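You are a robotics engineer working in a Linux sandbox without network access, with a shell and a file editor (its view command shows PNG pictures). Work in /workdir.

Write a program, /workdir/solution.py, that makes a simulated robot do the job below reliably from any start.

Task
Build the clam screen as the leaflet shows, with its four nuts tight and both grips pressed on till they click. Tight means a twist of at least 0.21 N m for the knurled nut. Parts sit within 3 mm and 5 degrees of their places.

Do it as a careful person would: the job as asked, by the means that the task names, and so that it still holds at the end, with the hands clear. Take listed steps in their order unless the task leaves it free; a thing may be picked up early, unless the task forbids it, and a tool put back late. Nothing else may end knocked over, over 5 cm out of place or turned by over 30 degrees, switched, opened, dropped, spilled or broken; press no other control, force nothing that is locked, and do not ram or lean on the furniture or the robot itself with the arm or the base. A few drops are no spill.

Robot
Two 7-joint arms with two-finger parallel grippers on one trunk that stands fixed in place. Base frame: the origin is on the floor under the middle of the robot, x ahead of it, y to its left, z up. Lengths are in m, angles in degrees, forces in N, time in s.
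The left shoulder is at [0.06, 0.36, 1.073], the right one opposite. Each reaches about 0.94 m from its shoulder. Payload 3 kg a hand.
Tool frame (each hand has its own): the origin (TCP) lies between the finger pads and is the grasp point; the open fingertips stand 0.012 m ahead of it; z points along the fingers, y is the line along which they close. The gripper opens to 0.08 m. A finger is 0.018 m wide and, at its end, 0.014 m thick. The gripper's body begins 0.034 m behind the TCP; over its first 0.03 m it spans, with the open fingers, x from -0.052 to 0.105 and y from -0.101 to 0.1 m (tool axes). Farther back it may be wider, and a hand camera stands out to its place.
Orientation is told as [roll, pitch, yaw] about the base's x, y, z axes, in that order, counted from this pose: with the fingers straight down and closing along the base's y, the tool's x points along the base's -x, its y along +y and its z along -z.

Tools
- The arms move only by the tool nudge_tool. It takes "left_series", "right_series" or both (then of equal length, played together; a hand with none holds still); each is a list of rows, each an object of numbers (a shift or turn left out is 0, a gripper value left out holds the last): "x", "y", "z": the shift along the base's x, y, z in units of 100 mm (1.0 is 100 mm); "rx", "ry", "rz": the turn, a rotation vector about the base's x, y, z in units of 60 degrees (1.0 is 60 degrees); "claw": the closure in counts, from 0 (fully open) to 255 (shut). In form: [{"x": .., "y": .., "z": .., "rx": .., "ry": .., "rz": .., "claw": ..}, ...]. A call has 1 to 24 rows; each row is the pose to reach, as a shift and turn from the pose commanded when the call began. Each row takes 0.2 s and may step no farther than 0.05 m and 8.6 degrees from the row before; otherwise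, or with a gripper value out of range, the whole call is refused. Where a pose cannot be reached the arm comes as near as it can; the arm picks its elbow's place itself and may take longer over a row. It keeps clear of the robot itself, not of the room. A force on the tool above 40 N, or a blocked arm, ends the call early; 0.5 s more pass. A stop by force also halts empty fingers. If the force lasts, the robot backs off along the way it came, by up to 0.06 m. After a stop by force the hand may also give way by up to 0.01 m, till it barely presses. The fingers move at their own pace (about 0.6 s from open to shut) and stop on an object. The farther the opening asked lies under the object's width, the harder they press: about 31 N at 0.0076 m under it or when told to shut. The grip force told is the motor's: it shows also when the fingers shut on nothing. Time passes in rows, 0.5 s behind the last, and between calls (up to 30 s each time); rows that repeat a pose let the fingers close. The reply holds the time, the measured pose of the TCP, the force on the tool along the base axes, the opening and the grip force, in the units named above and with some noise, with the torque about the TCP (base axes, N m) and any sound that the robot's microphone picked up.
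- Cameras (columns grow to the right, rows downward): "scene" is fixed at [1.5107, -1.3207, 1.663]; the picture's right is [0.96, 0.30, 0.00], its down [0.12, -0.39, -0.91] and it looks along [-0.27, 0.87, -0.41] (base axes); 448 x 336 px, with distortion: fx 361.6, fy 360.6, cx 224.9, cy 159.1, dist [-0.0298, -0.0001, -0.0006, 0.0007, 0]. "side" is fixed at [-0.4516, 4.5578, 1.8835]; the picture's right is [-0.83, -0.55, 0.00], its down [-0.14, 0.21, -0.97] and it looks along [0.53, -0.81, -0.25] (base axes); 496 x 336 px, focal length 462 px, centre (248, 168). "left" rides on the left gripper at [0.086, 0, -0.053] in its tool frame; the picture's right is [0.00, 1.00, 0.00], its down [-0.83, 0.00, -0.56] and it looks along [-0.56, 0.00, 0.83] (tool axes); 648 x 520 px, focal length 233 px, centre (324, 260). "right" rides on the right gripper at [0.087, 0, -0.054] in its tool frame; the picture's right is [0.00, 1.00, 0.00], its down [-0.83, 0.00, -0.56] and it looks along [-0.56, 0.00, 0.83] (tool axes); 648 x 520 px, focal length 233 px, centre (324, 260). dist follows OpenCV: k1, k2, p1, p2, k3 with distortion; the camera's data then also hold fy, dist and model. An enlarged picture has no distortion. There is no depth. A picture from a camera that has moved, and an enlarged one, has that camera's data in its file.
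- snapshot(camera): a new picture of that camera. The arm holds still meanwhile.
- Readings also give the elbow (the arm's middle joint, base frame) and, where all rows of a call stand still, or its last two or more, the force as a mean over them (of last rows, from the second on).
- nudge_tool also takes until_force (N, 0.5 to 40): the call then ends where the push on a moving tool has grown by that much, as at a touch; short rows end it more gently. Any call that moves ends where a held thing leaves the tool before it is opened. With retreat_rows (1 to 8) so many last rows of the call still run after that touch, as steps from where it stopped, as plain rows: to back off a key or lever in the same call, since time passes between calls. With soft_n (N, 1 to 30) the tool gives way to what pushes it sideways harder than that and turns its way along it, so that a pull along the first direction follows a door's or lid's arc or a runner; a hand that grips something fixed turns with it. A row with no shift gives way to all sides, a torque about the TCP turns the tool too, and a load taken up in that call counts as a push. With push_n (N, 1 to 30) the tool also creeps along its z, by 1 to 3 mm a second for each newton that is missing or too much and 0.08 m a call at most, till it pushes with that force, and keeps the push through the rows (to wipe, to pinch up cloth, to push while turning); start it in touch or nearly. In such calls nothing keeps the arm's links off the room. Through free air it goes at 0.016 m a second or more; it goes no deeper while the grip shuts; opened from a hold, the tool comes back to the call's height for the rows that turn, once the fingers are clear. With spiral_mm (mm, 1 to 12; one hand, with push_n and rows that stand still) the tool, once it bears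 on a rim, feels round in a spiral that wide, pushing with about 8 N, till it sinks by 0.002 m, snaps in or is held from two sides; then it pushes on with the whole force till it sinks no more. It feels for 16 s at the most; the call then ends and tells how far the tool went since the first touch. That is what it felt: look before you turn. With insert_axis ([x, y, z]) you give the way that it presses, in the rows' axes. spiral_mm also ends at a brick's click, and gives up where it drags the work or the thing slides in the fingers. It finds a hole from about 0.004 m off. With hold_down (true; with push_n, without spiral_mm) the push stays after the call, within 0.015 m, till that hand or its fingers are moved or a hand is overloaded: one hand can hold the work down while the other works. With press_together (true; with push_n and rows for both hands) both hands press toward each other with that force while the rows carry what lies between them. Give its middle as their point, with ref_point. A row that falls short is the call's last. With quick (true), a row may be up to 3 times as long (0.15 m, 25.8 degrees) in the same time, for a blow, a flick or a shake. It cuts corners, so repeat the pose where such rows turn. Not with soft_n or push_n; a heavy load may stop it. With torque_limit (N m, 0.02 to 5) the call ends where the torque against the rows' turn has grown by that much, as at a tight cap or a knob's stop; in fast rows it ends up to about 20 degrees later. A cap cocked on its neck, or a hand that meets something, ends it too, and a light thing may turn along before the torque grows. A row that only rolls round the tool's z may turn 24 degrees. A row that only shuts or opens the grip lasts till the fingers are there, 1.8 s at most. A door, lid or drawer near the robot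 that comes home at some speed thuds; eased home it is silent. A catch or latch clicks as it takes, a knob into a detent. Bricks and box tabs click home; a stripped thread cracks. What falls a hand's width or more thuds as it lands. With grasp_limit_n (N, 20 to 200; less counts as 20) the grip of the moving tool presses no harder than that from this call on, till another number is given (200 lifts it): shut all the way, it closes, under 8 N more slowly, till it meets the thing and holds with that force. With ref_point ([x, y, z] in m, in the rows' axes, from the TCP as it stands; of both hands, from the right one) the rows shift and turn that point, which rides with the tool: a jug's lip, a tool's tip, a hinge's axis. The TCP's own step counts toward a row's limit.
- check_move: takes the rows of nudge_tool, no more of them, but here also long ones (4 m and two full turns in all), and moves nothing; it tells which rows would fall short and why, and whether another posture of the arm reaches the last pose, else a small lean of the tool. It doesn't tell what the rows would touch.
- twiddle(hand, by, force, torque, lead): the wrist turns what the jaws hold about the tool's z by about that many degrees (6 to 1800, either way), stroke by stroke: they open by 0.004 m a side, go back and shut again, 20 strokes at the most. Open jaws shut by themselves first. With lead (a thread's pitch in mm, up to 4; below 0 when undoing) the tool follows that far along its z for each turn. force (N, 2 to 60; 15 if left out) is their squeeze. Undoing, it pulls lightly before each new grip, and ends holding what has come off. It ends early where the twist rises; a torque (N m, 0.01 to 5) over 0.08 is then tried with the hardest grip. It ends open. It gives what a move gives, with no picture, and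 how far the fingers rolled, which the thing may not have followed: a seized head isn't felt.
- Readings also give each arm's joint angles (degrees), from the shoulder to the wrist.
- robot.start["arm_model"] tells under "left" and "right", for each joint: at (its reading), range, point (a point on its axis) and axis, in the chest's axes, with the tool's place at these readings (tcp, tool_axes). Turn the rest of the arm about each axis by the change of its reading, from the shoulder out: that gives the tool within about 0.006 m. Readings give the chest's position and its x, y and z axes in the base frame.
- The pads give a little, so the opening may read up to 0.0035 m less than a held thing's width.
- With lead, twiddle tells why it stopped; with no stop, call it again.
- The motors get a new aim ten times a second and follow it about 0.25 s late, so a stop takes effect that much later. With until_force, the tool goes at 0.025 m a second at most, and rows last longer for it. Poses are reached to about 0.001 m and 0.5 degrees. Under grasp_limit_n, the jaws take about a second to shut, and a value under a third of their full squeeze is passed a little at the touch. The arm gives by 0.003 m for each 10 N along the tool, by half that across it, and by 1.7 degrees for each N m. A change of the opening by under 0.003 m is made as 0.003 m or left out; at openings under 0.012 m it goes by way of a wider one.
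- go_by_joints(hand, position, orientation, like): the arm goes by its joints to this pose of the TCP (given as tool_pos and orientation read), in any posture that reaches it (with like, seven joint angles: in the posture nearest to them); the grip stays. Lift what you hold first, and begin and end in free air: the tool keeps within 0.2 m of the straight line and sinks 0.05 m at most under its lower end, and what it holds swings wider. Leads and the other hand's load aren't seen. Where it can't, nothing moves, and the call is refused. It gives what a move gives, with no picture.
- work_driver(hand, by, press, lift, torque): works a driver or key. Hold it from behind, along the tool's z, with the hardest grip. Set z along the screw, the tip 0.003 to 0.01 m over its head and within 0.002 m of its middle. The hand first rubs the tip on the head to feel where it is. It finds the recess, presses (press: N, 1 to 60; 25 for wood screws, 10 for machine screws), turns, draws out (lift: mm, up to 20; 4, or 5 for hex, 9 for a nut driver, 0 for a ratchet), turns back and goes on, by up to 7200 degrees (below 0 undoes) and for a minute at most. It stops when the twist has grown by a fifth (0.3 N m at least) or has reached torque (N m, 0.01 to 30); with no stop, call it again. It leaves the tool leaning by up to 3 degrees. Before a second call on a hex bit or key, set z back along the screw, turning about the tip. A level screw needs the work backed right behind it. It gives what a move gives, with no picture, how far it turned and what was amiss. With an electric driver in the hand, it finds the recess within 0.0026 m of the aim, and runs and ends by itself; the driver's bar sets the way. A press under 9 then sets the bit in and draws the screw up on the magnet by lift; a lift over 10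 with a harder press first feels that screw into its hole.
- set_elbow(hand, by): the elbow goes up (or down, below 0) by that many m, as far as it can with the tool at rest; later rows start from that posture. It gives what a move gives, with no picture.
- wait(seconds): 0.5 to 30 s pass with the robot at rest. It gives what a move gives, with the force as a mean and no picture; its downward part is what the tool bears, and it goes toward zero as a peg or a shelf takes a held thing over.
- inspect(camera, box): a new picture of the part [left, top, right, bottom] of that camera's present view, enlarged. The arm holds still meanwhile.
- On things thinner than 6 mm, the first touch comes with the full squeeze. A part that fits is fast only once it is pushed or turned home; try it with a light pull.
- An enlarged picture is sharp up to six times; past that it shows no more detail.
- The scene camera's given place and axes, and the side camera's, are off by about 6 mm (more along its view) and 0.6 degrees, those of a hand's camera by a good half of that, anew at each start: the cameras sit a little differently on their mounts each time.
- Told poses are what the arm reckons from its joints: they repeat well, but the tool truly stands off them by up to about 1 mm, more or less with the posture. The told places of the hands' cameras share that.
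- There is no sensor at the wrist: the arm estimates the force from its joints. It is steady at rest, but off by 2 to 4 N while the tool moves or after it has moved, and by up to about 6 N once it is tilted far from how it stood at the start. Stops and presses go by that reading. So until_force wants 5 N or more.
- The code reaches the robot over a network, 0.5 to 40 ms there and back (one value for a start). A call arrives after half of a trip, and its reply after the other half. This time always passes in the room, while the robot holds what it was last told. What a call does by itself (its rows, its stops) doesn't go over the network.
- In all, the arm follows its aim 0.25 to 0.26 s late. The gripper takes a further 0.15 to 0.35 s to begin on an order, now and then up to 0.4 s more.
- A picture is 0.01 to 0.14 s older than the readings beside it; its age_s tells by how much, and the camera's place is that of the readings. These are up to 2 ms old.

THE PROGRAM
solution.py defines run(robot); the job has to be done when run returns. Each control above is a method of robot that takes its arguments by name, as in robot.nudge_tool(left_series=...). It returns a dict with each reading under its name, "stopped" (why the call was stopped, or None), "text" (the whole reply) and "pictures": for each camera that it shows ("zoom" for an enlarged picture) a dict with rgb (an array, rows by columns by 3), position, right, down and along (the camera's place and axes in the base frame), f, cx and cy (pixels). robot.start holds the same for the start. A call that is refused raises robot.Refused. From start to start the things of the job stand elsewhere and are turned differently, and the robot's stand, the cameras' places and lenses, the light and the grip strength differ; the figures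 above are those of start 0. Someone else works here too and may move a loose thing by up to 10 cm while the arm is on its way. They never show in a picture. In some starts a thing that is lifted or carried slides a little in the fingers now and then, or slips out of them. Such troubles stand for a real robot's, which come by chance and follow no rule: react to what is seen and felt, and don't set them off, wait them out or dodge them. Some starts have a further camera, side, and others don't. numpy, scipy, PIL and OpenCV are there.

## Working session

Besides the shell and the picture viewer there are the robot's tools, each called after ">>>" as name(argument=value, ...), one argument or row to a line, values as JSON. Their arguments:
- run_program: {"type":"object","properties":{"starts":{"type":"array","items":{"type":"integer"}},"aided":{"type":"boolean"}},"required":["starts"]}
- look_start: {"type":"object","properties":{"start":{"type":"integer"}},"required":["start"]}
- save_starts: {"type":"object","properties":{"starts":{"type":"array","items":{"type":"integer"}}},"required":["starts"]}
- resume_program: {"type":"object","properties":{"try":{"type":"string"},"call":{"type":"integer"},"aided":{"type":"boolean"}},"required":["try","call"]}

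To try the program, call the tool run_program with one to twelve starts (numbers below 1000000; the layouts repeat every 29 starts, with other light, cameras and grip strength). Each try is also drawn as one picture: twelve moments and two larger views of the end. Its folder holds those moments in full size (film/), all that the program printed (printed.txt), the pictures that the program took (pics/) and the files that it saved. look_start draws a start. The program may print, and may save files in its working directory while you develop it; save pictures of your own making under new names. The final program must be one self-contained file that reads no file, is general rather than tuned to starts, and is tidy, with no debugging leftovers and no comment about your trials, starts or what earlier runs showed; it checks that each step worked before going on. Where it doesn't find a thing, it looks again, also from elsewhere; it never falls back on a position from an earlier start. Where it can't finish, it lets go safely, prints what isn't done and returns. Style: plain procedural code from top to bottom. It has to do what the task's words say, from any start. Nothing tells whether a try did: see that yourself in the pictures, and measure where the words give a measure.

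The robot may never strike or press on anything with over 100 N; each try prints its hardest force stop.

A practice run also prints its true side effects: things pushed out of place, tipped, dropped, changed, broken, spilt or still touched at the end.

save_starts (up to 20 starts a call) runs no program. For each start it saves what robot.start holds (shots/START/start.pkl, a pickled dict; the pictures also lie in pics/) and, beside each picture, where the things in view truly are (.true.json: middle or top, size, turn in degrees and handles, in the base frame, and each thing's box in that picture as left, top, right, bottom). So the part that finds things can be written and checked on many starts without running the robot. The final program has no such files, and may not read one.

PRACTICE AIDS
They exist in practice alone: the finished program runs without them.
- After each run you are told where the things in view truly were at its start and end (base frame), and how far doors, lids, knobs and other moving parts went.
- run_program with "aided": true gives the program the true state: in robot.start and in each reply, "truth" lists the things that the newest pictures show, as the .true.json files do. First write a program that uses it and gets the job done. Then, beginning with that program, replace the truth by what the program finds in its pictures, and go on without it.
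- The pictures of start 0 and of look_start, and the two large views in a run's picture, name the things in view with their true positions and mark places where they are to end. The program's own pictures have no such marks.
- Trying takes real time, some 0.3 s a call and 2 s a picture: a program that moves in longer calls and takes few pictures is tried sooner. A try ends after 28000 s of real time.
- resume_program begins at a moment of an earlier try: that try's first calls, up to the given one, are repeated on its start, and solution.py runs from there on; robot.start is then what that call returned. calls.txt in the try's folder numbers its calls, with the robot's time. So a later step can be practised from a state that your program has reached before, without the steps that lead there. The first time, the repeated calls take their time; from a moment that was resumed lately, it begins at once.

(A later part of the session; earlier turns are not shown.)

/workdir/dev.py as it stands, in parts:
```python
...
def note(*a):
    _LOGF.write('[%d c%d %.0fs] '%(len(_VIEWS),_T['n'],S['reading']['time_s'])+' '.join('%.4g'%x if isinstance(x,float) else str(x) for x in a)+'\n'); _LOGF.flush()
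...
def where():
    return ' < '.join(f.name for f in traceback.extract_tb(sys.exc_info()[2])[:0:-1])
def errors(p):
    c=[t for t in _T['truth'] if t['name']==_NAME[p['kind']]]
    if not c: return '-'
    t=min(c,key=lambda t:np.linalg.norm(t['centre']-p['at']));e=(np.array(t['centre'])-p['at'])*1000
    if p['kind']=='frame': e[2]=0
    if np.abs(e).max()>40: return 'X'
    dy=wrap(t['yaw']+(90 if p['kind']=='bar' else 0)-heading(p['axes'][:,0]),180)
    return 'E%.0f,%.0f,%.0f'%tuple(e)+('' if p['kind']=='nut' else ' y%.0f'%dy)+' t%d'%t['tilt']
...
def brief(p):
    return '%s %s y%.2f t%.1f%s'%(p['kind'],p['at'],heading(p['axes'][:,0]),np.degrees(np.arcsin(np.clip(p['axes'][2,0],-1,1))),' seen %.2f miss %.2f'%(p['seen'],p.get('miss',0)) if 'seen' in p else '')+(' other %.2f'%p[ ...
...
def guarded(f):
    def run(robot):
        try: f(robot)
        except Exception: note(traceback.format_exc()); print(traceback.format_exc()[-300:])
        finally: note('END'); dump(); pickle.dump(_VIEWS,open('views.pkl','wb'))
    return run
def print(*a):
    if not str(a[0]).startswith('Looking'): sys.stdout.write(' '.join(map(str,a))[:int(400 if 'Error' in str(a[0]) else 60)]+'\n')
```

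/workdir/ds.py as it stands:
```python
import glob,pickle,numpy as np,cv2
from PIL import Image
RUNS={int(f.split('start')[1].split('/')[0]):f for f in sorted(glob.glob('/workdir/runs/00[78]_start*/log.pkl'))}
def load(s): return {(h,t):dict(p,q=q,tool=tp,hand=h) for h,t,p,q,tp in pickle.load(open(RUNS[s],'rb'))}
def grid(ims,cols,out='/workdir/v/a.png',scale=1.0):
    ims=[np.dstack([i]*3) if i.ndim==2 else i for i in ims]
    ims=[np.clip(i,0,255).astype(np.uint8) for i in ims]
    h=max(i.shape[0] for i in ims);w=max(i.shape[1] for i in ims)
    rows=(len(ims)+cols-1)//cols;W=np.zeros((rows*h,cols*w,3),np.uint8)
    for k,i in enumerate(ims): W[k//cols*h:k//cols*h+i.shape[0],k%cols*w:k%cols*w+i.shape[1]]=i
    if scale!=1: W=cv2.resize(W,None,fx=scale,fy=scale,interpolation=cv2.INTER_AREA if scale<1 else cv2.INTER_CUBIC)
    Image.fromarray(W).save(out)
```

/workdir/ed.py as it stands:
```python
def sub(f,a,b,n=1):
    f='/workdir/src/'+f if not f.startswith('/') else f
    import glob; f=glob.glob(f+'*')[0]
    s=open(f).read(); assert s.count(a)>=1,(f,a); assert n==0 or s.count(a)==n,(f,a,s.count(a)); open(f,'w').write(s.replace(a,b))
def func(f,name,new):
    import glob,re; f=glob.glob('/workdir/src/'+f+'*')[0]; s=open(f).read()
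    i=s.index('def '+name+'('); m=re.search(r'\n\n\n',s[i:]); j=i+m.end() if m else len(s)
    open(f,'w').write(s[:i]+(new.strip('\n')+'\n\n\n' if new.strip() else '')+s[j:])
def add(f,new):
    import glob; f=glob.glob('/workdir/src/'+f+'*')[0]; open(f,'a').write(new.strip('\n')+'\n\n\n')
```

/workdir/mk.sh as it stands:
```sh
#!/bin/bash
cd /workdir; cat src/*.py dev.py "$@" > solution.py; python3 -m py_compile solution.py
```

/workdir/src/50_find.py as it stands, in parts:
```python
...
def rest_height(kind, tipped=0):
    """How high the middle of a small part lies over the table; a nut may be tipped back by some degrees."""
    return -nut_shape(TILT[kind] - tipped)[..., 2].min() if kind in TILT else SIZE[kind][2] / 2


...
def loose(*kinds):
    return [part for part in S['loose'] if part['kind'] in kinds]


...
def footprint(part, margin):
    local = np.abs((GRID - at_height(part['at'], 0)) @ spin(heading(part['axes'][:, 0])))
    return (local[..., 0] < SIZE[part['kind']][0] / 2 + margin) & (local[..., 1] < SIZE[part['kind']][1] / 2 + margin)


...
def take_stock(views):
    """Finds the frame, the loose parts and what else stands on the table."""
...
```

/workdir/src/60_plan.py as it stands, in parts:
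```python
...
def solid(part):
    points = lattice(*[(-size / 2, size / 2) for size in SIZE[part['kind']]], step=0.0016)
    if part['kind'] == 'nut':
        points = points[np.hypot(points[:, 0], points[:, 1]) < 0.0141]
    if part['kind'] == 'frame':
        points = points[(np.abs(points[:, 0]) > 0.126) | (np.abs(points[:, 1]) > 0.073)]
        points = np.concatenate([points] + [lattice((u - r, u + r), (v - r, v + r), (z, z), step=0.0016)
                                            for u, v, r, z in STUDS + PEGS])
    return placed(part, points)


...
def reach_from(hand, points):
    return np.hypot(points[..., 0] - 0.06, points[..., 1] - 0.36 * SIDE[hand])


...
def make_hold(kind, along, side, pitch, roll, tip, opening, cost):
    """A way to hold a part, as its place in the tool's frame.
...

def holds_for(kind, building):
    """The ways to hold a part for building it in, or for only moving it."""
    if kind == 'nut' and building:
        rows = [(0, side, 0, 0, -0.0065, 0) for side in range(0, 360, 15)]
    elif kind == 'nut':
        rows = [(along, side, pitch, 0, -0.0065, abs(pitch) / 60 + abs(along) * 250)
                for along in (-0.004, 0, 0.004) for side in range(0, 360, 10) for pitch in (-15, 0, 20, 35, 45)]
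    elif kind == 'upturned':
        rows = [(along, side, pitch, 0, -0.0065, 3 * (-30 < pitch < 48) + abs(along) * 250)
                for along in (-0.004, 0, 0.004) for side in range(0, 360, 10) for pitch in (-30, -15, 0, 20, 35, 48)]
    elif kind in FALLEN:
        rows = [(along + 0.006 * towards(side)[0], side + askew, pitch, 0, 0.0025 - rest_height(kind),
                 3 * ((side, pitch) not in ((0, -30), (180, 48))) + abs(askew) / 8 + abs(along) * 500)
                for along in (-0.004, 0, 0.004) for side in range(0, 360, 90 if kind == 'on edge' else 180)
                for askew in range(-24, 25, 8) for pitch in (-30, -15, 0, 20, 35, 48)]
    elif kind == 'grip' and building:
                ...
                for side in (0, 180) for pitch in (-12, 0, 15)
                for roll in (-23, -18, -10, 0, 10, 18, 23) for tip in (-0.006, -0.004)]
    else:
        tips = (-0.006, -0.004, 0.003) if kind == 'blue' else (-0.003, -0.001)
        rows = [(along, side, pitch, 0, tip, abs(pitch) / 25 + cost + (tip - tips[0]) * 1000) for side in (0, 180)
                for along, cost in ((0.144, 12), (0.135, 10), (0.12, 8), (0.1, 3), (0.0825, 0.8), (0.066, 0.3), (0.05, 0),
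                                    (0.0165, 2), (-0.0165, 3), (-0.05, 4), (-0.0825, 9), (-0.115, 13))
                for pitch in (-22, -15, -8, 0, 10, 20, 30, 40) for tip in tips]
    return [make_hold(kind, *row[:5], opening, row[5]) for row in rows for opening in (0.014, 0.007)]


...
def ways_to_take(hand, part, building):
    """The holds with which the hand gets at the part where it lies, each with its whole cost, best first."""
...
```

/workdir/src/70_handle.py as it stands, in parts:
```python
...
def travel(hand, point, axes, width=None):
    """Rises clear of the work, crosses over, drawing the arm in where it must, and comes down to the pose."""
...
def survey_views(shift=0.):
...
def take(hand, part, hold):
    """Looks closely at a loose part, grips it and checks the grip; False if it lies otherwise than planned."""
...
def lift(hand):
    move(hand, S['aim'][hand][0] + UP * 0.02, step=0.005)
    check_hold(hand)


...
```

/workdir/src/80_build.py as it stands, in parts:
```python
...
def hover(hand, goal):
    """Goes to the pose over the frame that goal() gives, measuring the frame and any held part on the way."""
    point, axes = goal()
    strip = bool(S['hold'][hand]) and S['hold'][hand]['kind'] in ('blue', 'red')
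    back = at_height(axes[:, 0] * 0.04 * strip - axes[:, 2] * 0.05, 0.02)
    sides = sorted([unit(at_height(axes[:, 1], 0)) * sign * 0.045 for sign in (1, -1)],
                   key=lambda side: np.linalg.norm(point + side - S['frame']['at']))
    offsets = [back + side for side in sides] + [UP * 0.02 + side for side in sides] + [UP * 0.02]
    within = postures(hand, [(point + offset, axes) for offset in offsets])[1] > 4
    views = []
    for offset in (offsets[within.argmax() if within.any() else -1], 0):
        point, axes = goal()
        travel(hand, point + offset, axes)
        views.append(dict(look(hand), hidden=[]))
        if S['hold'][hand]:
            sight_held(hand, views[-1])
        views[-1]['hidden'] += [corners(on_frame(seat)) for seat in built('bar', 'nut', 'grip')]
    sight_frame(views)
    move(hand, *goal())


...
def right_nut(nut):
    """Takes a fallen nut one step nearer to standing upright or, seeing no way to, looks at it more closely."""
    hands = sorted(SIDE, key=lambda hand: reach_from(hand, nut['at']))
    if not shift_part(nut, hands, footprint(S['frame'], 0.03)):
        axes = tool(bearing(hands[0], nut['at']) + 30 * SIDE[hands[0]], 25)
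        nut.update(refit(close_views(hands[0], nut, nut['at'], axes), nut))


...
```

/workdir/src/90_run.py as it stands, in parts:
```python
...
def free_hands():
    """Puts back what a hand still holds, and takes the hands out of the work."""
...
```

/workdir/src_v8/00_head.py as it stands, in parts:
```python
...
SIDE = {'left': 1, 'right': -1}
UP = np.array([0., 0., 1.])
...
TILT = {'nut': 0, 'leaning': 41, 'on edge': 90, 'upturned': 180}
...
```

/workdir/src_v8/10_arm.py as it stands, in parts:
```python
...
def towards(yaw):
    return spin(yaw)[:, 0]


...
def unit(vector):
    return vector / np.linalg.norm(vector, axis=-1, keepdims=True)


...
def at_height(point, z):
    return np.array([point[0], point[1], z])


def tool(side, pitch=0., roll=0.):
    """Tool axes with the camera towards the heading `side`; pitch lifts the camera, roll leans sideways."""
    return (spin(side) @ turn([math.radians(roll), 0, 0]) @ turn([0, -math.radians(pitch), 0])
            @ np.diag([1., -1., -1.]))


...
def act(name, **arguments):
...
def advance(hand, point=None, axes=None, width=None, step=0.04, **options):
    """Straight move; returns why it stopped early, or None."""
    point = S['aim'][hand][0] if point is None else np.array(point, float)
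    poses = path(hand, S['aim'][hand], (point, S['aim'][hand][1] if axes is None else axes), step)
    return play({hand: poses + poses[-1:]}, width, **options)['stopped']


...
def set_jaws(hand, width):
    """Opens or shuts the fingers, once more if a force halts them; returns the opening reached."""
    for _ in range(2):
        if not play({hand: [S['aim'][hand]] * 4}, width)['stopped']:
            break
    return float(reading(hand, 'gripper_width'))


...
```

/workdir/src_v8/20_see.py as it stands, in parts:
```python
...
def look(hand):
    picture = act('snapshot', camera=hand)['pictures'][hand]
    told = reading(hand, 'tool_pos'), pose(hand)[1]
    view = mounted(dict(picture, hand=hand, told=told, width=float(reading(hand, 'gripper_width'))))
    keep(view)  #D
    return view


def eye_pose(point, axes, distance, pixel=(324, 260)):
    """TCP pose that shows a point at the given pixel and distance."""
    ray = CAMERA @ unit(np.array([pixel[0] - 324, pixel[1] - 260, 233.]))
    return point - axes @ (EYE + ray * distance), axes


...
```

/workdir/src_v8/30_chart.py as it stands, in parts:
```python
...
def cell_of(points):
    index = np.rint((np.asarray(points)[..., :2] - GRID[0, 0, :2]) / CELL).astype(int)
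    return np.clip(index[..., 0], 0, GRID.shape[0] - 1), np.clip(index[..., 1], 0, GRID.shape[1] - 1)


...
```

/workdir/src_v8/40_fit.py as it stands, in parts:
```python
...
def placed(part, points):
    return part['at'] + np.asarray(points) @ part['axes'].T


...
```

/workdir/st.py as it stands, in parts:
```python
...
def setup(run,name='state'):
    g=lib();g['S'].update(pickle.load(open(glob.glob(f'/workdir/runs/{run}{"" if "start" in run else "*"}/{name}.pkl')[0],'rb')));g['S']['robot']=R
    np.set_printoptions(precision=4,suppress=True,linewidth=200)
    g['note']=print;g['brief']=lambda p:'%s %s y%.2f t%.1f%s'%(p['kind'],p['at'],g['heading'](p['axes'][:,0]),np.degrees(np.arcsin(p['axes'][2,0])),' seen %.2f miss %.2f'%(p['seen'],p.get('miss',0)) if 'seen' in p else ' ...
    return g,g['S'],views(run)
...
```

View /workdir/v/a.png

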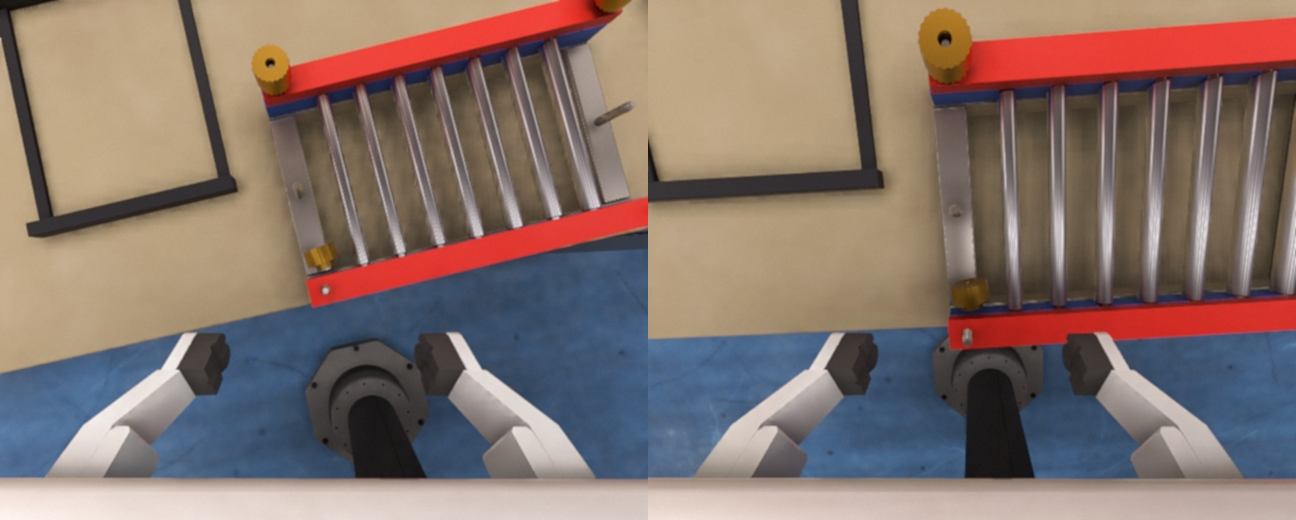

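```bash
cd /workdir && cat e6.py; grep -h -E 'CHECKPOINT red' runs/038*/log.txt; grep -h -B3 'the held thing left' runs/03[1478]*/log.txt | grep -E 'take|TROUBLE|nudge' | sed 's/  */ /g' | cut -c1-110
```

```text
def _exp(robot):
    global work
    work=lambda:None
    _run(robot)
    get_ready()
    rng=np.random.default_rng(int(abs(S['frame']['at'][0])*1e5))
    used=np.zeros(GRID.shape[:2],bool)
    n=0
    for nut in list(loose('nut')):
        ways=[(h,hand) for hand in SIDE for h in ways_to_take(hand,nut,True)[:1]]
        if not ways or n>=4: continue
        hold,hand=min(ways,key=lambda w:w[0]['cost'])
        try:
            if not take(hand,nut,hold): continue
            lift(hand); n+=1
            top=heights(things()); gap=ndimage.distance_transform_edt(~((top>TABLE+.001)|used))*CELL
            sc=np.minimum(np.minimum(gap*1.5,S['top']),0.12)-3*np.maximum(reach_from(hand,GRID)-0.74,0)
            spot=GRID[np.unravel_index(sc.argmax(),sc.shape)]; used|=np.linalg.norm(GRID-spot,axis=-1)<0.02
            travel(hand,at_height(spot,rng.uniform(0.76,0.81)),tool(bearing(hand,spot)+rng.uniform(0,60)*SIDE[hand],rng.uniform(35,48)))
            set_jaws(hand,0.06); S['hold'][hand]=None; act('wait',seconds=2); look(hand)
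            note('DROPPED',[(t['centre'],t['tilt']) for t in _T['truth'] if t['name']=='knurled nut'])
        except Trouble as t:
            note('TROUBLE',t,where()); free_hands()
    for k in range(4):
        try:
            free_hands(); take_stock(survey_views((0,-0.03,-0.055,0.03)[k%4]))
            note('LOOSE',[brief(p) for p in loose(*TILT)]); checkpoint('stock%d'%k)
            for i in range(24):
                if loose(*FALLEN): right_nut(loose(*FALLEN)[0]); continue
                todo=[n for n in loose('nut') if not n.get('ok')]
                if not todo: break
                nut=todo[0]; hand=min(SIDE,key=lambda h:reach_from(h,nut['at']))
                if reach_from(hand,nut['at'])<0.78:
                    nut.update(refit(close_views(hand,nut,nut['at'],tool(bearing(hand,nut['at'])+90*SIDE[hand])),nut)); note('final',brief(nut),errors(nut))
                nut['ok']=nut['kind']=='nut'
            else: raise Trouble('idle')
            break
        except (Trouble,S['robot'].Refused) as t:
            note('TROUBLE',t,where())
    free_hands()
    print('done',len(loose('nut')),len(loose(*FALLEN)))
_run=run
run=guarded(_exp)
[90 c355 637s] CHECKPOINT red
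[97 c376 688s] CHECKPOINT red
[98 c391 704s] CHECKPOINT red
[98 c370 657s] CHECKPOINT red
[94 c361 672s] CHECKPOINT red
[90 c356 652s] CHECKPOINT red
[93 c364 654s] CHECKPOINT red
[91 c342 614s] CHECKPOINT red
[91 c347 622s] CHECKPOINT red
[97 c379 695s] CHECKPOINT red
[88 c340 615s] CHECKPOINT red
[92 c364 663s] CHECKPOINT red
[96 c404 847s] take right nut [ 0.606 -0.484 0.729] y-12.80 t0.0 -> nut [ 0.6062 -0.4831 0.729 ] y-12.80 t0.0 
[96 c409 857s] !! nudge_tool stopped in row 5 (right hand): the held thing left the tool; the commanded pose i
[96 c409 857s] TROUBLE stopped in row 5 (right hand): the held thing left the tool; the commanded pose is now 
[88 c337 592s] take left red [0.7479 0.2666 0.7351] y8.57 t-0.1 seen 0.94 miss 0.50 -> red [0.7476 0.2664 0.73
[88 c342 600s] !! nudge_tool stopped in row 4 (left hand): the held thing left the tool; the commanded pose is
[88 c342 600s] TROUBLE stopped in row 4 (left hand): the held thing left the tool; the commanded pose is now t
[100 c381 677s] take left nut [0.5649 0.21 0.729 ] y0.00 t-0.0 seen 0.84 miss 0.00 -> nut [0.5646 0.2102 0.729
[100 c386 686s] !! nudge_tool stopped in row 5 (left hand): the held thing left the tool; the commanded pose i
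[100 c386 686s] TROUBLE stopped in row 5 (left hand): the held thing left the tool; the commanded pose is now 
[27 c96 200s] take right nut [ 0.6194 -0.2793 0.729 ] y0.00 t-0.0 seen 0.79 miss 0.00 -> nut [ 0.6197 -0.2789 
[27 c100 208s] !! nudge_tool stopped in row 6 (right hand): the held thing left the tool; the commanded pose i
[27 c100 208s] TROUBLE stopped in row 6 (right hand): the held thing left the tool; the commanded pose is now 
[87 c337 626s] take left red [0.7957 0.2569 0.7343] y1.90 t0.1 seen 0.91 miss 0.85 -> red [0.7946 0.2568 0.735
[87 c341 634s] !! nudge_tool stopped in row 6 (left hand): the held thing left the tool; the commanded pose is
[87 c341 634s] TROUBLE stopped in row 6 (left hand): the held thing left the tool; the commanded pose is now t
[115 c520 1222s] take left nut [0.6049 0.1637 0.729 ] y0.00 t0.0 seen 0.84 miss 0.00 -> nut [0.6047 0.1642 0.7
[115 c525 1232s] !! nudge_tool stopped in row 5 (left hand): the held thing left the tool; the commanded pose 
[115 c525 1232s] TROUBLE stopped in row 5 (left hand): the held thing left the tool; the commanded pose is now
[25 c82 172s] take left nut [ 0.6027 -0.1375 0.729 ] y-0.00 t-0.0 seen 0.86 miss 0.00 -> nut [ 0.6029 -0.1369 
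[25 c86 181s] !! nudge_tool stopped in row 6 (left hand): the held thing left the tool; the commanded pose is 
[25 c86 181s] TROUBLE stopped in row 6 (left hand): the held thing left the tool; the commanded pose is now th
[112 c420 834s] take left red [0.7082 0.3726 0.7274] y143.31 t-0.4 seen 0.95 miss 0.88 -> red [0.7073 0.3731 0
[112 c424 841s] !! nudge_tool stopped in row 6 (left hand): the held thing left the tool; the commanded pose i
[112 c424 841s] TROUBLE stopped in row 6 (left hand): the held thing left the tool; the commanded pose is now 
[95 c404 850s] take right nut [ 0.612 -0.258 0.729] y-169.53 t0.0 -> nut [ 0.6114 -0.2574 0.729 ] y-169.53 t0.
[95 c409 859s] !! nudge_tool stopped in row 4 (right hand): the held thing left the tool; the commanded pose i
[95 c409 859s] TROUBLE stopped in row 4 (right hand): the held thing left the tool; the commanded pose is now 
[108 c455 966s] take right nut [ 0.6 -0.51 0.729] y-60.52 t0.0 -> nut [ 0.6 -0.5098 0.729 ] y-60.52 t0.0 seen 
[108 c459 974s] !! nudge_tool stopped in row 6 (right hand): the held thing left the tool; the commanded pose 
[108 c459 974s] TROUBLE stopped in row 6 (right hand): the held thing left the tool; the commanded pose is now
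[22 c57 118s] take right grip [0.5851 0.0636 0.7325] y29.24 t-0.4 seen 1.00 miss 0.15 other 1.24 -> grip [0.58
[22 c61 125s] !! nudge_tool stopped in row 6 (right hand): the held thing left the tool; the commanded pose is
[22 c61 125s] TROUBLE stopped in row 6 (right hand): the held thing left the tool; the commanded pose is now t
[114 c552 1436s] take left nut [0.7088 0.5307 0.729 ] y-0.00 t0.0 seen 0.86 miss 0.00 -> nut [0.7082 0.5316 0.
[114 c557 1446s] !! nudge_tool stopped in row 9 (left hand): the held thing left the tool; the commanded pose 
[114 c557 1446s] TROUBLE stopped in row 9 (left hand): the held thing left the tool; the commanded pose is now
[110 c513 1188s] take left nut [0.576 0.128 0.729] y20.79 t0.0 -> nut [0.5778 0.1292 0.729 ] y20.79 t-0.0 seen
[110 c518 1198s] !! nudge_tool stopped in row 9 (left hand): the held thing left the tool; the commanded pose 
[110 c518 1198s] TROUBLE stopped in row 9 (left hand): the held thing left the tool; the commanded pose is now
[85 c320 558s] take left red [0.7501 0.4129 0.7324] y174.64 t1.5 seen 0.82 miss 1.39 -> red [0.7499 0.4138 0.7
[85 c324 565s] !! nudge_tool stopped in row 5 (left hand): the held thing left the tool; the commanded pose is
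[85 c324 565s] TROUBLE stopped in row 5 (left hand): the held thing left the tool; the commanded pose is now t
```

```bash
cd /workdir && python3 - <<'P'
from ed import *
sub('60',"""        rows = [(along, side, pitch, 0, -0.0065, abs(pitch) / 60 + abs(along) * 250)
                for along in (-0.004, 0, 0.004) for side in range(0, 360, 10) for pitch in (-15, 0, 20, 35, 45)]
""","""        rows = [(along, side, pitch, 0, -0.0065, abs(pitch) / 60 + abs(along) * 250)
                for along in (-0.004, 0, 0.004) for side in range(0, 360, 10) for pitch in (-15, 0, 20, 35, 45)]
""")
sub('60',"""    return [make_hold(kind, *row[:5], opening, row[5]) for row in rows""","""    if kind in TILT and not building:
        rows += [(*row[:4], -0.003 if TILT[kind] % 180 else 0.001 - TILT[kind] / 36000, row[5] + 4) for row in rows]
    return [make_hold(kind, *row[:5], opening, row[5]) for row in rows""")
P
git diff 2>/dev/null | head -0; python3 - <<'P'
from ed import *
func('60','holds_for','''def nut_holds(kind):
    """Rows for moving a nut: held low or, on top of other things, high, and one on edge also with the hand rolled."""
    rows = []
    for tip, cost in ((0.0025 - rest_height(kind), 0), (0.001 if kind == 'nut' else -0.003, 4)):
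        for along in (-0.004, 0, 0.004):
            if kind == 'nut':
                rows += [(along, side, pitch, 0, tip, cost + abs(pitch) / 60 + abs(along) * 250)
                         for side in range(0, 360, 10) for pitch in (-15, 0, 20, 35, 45)]
            elif kind == 'upturned':
                rows += [(along, side, pitch, 0, tip, cost + 3 * (-30 < pitch < 48) + abs(along) * 250)
                         for side in range(0, 360, 10) for pitch in (-30, -15, 0, 20, 35, 48)]
            else:
                turns = [(askew, 0) for askew in range(-24, 25, 8)]
                turns += [(0, roll) for roll in (-35, -25, -15, 15, 25, 35) if kind == 'on edge' and cost]
                rows += [(along + 0.006 * towards(side)[0], side + askew, pitch, roll, tip,
                          cost + 3 * ((side, pitch) not in ((0, -30), (180, 48))) + abs(askew + roll) / 8 + abs(along) * 500)
                         for side in range(0, 360, 90 if kind == 'on edge' else 180) for askew, roll in turns
                         for pitch in (-30, -15, 0, 20, 35, 48) if not (roll and side % 180)]
    return rows


def holds_for(kind, building):
    """The ways to hold a part for building it in, or for only moving it."""
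    if kind == 'nut' and building:
        rows = [(0, side, 0, 0, -0.0065, 0) for side in range(0, 360, 15)]
    elif kind in TILT:
        rows = nut_holds(kind)
    elif kind == 'grip' and building:
        rows = [(0.011, 180, pitch, roll, -0.009, abs(pitch + 25) / 10 + abs(roll) / 10)
                for pitch in (-30, -25, -18) for roll in (-12, 0, 12)]
    elif kind == 'grip':
        rows = [(along, side, pitch, roll, -0.008, abs(pitch) / 60 + abs(roll) / 20 + abs(along) * 60)
                for along in (-0.019, -0.01, 0, 0.01, 0.019) for side in (0, 180) for pitch in (-20, 0, 20, 35, 45)
                for roll in (-18, 0, 18)]
        rows += [(along, side, pitch, 0, -0.008, 1 + abs(pitch) / 60 + abs(along) * 250)
                 for along in (-0.008, -0.004, 0, 0.004, 0.008) for side in (90, 270) for pitch in (-20, 0, 20, 35, 45)]
    elif kind == 'tipped':
        rows = [(along, side, pitch, 0, tip, abs(pitch) / 25 + abs(along) * 20 + tip * 100) for side in (0, 180)
                for along in (-0.115, -0.0825, -0.05, -0.0165, 0.0165, 0.05, 0.0825, 0.115)
                for pitch in (-8, 0, 8) for tip in (0.004, 0.006)]
    elif kind == 'bar':
        rows = [(along, side, pitch, roll, tip, abs(pitch) / 20 + abs(roll) / 15 + cost + (tip + 0.006) * 200)
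                for along, cost in ((-0.045, 6), (-0.015, 0.9), (0, 0.3), (0.008, 0), (0.02, 0.5), (0.045, 5))
                for side in (0, 180) for pitch in (-12, 0, 15)
                for roll in (-23, -18, -10, 0, 10, 18, 23) for tip in (-0.006, -0.004)]
    else:
        tips = (-0.006, -0.004, 0.003) if kind == 'blue' else (-0.003, -0.001)
        rows = [(along, side, pitch, 0, tip, abs(pitch) / 25 + cost + (tip - tips[0]) * 1000) for side in (0, 180)
                for along, cost in ((0.144, 12), (0.135, 10), (0.12, 8), (0.1, 3), (0.0825, 0.8), (0.066, 0.3), (0.05, 0),
                                    (0.0165, 2), (-0.0165, 3), (-0.05, 4), (-0.0825, 9), (-0.115, 13))
                for pitch in (-22, -15, -8, 0, 10, 20, 30, 40) for tip in tips]
    return [make_hold(kind, *row[:5], opening, row[5]) for row in rows for opening in (0.014, 0.007)]
''')
sub('60',"""    if part['kind'] == 'frame':
        points = points[(np""","""    if part['kind'] == 'bar':
        points = points[np.hypot(points[:, 1], points[:, 2]) < 0.0061]
    if part['kind'] == 'frame':
        points = points[(np""")
sub('80',"""    offsets = [back + side for side in sides] + [UP * 0.02 + side for side in sides] + [UP * 0.02]
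""","""    offsets = [back + side for side in sides] + [UP * 0.02 + side for side in sides] + [UP * 0.02]
    if kind in ('nut', 'grip'):
        coming = at_height(S['aim'][hand][0] - point, 0)
        offsets.insert(0, UP * 0.02 + coming * 0.045 / max(np.linalg.norm(coming), 0.045))
""")
sub('80',"""    strip = bool(S['hold'][hand]) and S['hold'][hand]['kind'] in ('blue', 'red')
    back = at_height(axes[:, 0] * 0.04 * strip - axes[:, 2] * 0.05, 0.02)""","""    kind = S['hold'][hand] and S['hold'][hand]['kind']
    back = at_height(axes[:, 0] * 0.04 * (kind in ('blue', 'red')) - axes[:, 2] * 0.05, 0.02)""")
sub('80',"""        if S['hold'][hand]:
            sight_held""","""        if kind:
            sight_held""")
P
cat > t52.py <<'P'
from st import *
import time,sys
g,S,V=setup(sys.argv[1],*sys.argv[2:3])
g['take']=lambda h,p,hold:print('take',h,hold['tcp'],hold['opening'],hold['cost'],g['split'](h,*g['tool_pose'](p,hold)))
for p in g['loose'](*g['TILT']):
    t=time.time(); print(g['brief'](p),{h:len(g['ways_to_take'](h,p,False)) for h in g['SIDE']})
    print(g['shift_part'](p,sorted(g['SIDE'],key=lambda h:g['reach_from'](h,p['at'])),g['footprint'](S['frame'],0.03)),'%.1fs'%(time.time()-t))
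P
python3 t52.py 038_start645
```

```text
nut [ 0.746  -0.5419  0.729 ] y-0.00 t0.0 seen 1.00 miss 0.27 {'left': 0, 'right': 1636}
shift right 10.364516505629394 nut [ 0.682 -0.528  0.729] y-15.11 t0.0 nut
take right [-0.      0.      0.0055] 0.042 2.2016515509524752 (array([ 0.    , -0.0002,  0.    ]), -189.99999999988947)
True 2.8s
on edge [0.5602 0.0402 0.7535] y8.00 t-0.0 seen 0.72 miss 0.00 {'left': 77, 'right': 72}
shift left 19.00782522486618 on edge [0.594  0.188  0.7335] y27.15 t0.0 on edge
take left [0.006  0.0029 0.011 ] 0.042 10.665377606554884 (array([-0.2977,  0.3146,  0.    ]), 185.34037300537977)
True 3.1s
```

```bash
cd /workdir && cat > e10.py <<'P'
class Stop(Exception): pass
_cp=checkpoint
def checkpoint(name):
    _cp(name)
    if name=='red': raise Stop()
def top_view(tag):
    try:
        h='left' if S['frame']['at'][1]>0 else 'right'
        travel(h,*eye_pose(at_height(S['frame']['at'],0.75),tool(0,35),0.24),0.08); v=look(h); note('TOP',tag)
    except Trouble as t: note('TROUBLE top',t)
def drops():
    rng=np.random.default_rng(int(abs(S['frame']['at'][0])*1e5)); used=[]
    for nut in list(loose('nut')):
        try:
            for _ in range(2):
                ways=[(h,hand) for hand in SIDE for h in ways_to_take(hand,nut,True)[:1]]
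                if not ways: break
                hold,hand=min(ways,key=lambda w:w[0]['cost'])
                if not take(hand,nut,hold): continue
                lift(hand)
                for _ in range(200):
                    q=placed(S['frame'],(rng.uniform(-0.145,0.145),rng.uniform(-0.07,0.07),0))
                    if reach_from(hand,q)<0.75 and all(np.linalg.norm(q-u)>0.06 for u in used): break
                used.append(q); q=at_height(q,0.825); d=unit(at_height(q-S['aim'][hand][0],0))
                travel(hand,q-d*0.06,S['aim'][hand][1])
                advance(hand,q+d*0.01,width=0.045,step=0.015); set_jaws(hand,0.06); S['hold'][hand]=None; act('wait',seconds=2)
                note('!! DROP'); break
        except Trouble as t:
            note('TROUBLE',t,where()); free_hands(); take_stock(survey_views())
    top_view('dropped'); _cp('dropped')
def recover():
    for k in range(6):
        try:
            free_hands(); take_stock(survey_views((0,-0.03,-0.055,0.03)[k%4]))
            note('LOOSE',[brief(p) for p in loose(*TILT)]); _cp('again%d'%k); moved=0
            for nut in [p for p in loose(*TILT) if footprint(S['frame'],0.005)[cell_of(p['at'])]]:
                for i in range(4):
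                    if not any(p is nut for p in S['loose']): moved+=1; break
                    right_nut(nut)
                else: note('STUCK',brief(nut),errors(nut))
            if not moved and k: break
        except (Trouble,S['robot'].Refused) as t:
            note('TROUBLE',t,where())
    free_hands(); top_view('end')
    print('done',len(loose(*TILT)),sum(footprint(S['frame'],0.005)[cell_of(p['at'])] for p in loose(*TILT)))
def _exp(robot):
    try: _run(robot)
    except Stop: pass
    drops(); recover()
_run=run
run=guarded(_exp)
P
./fin.sh; ./mk.sh e10.py
```

```text
unused []
1791 lines, longest 130
```

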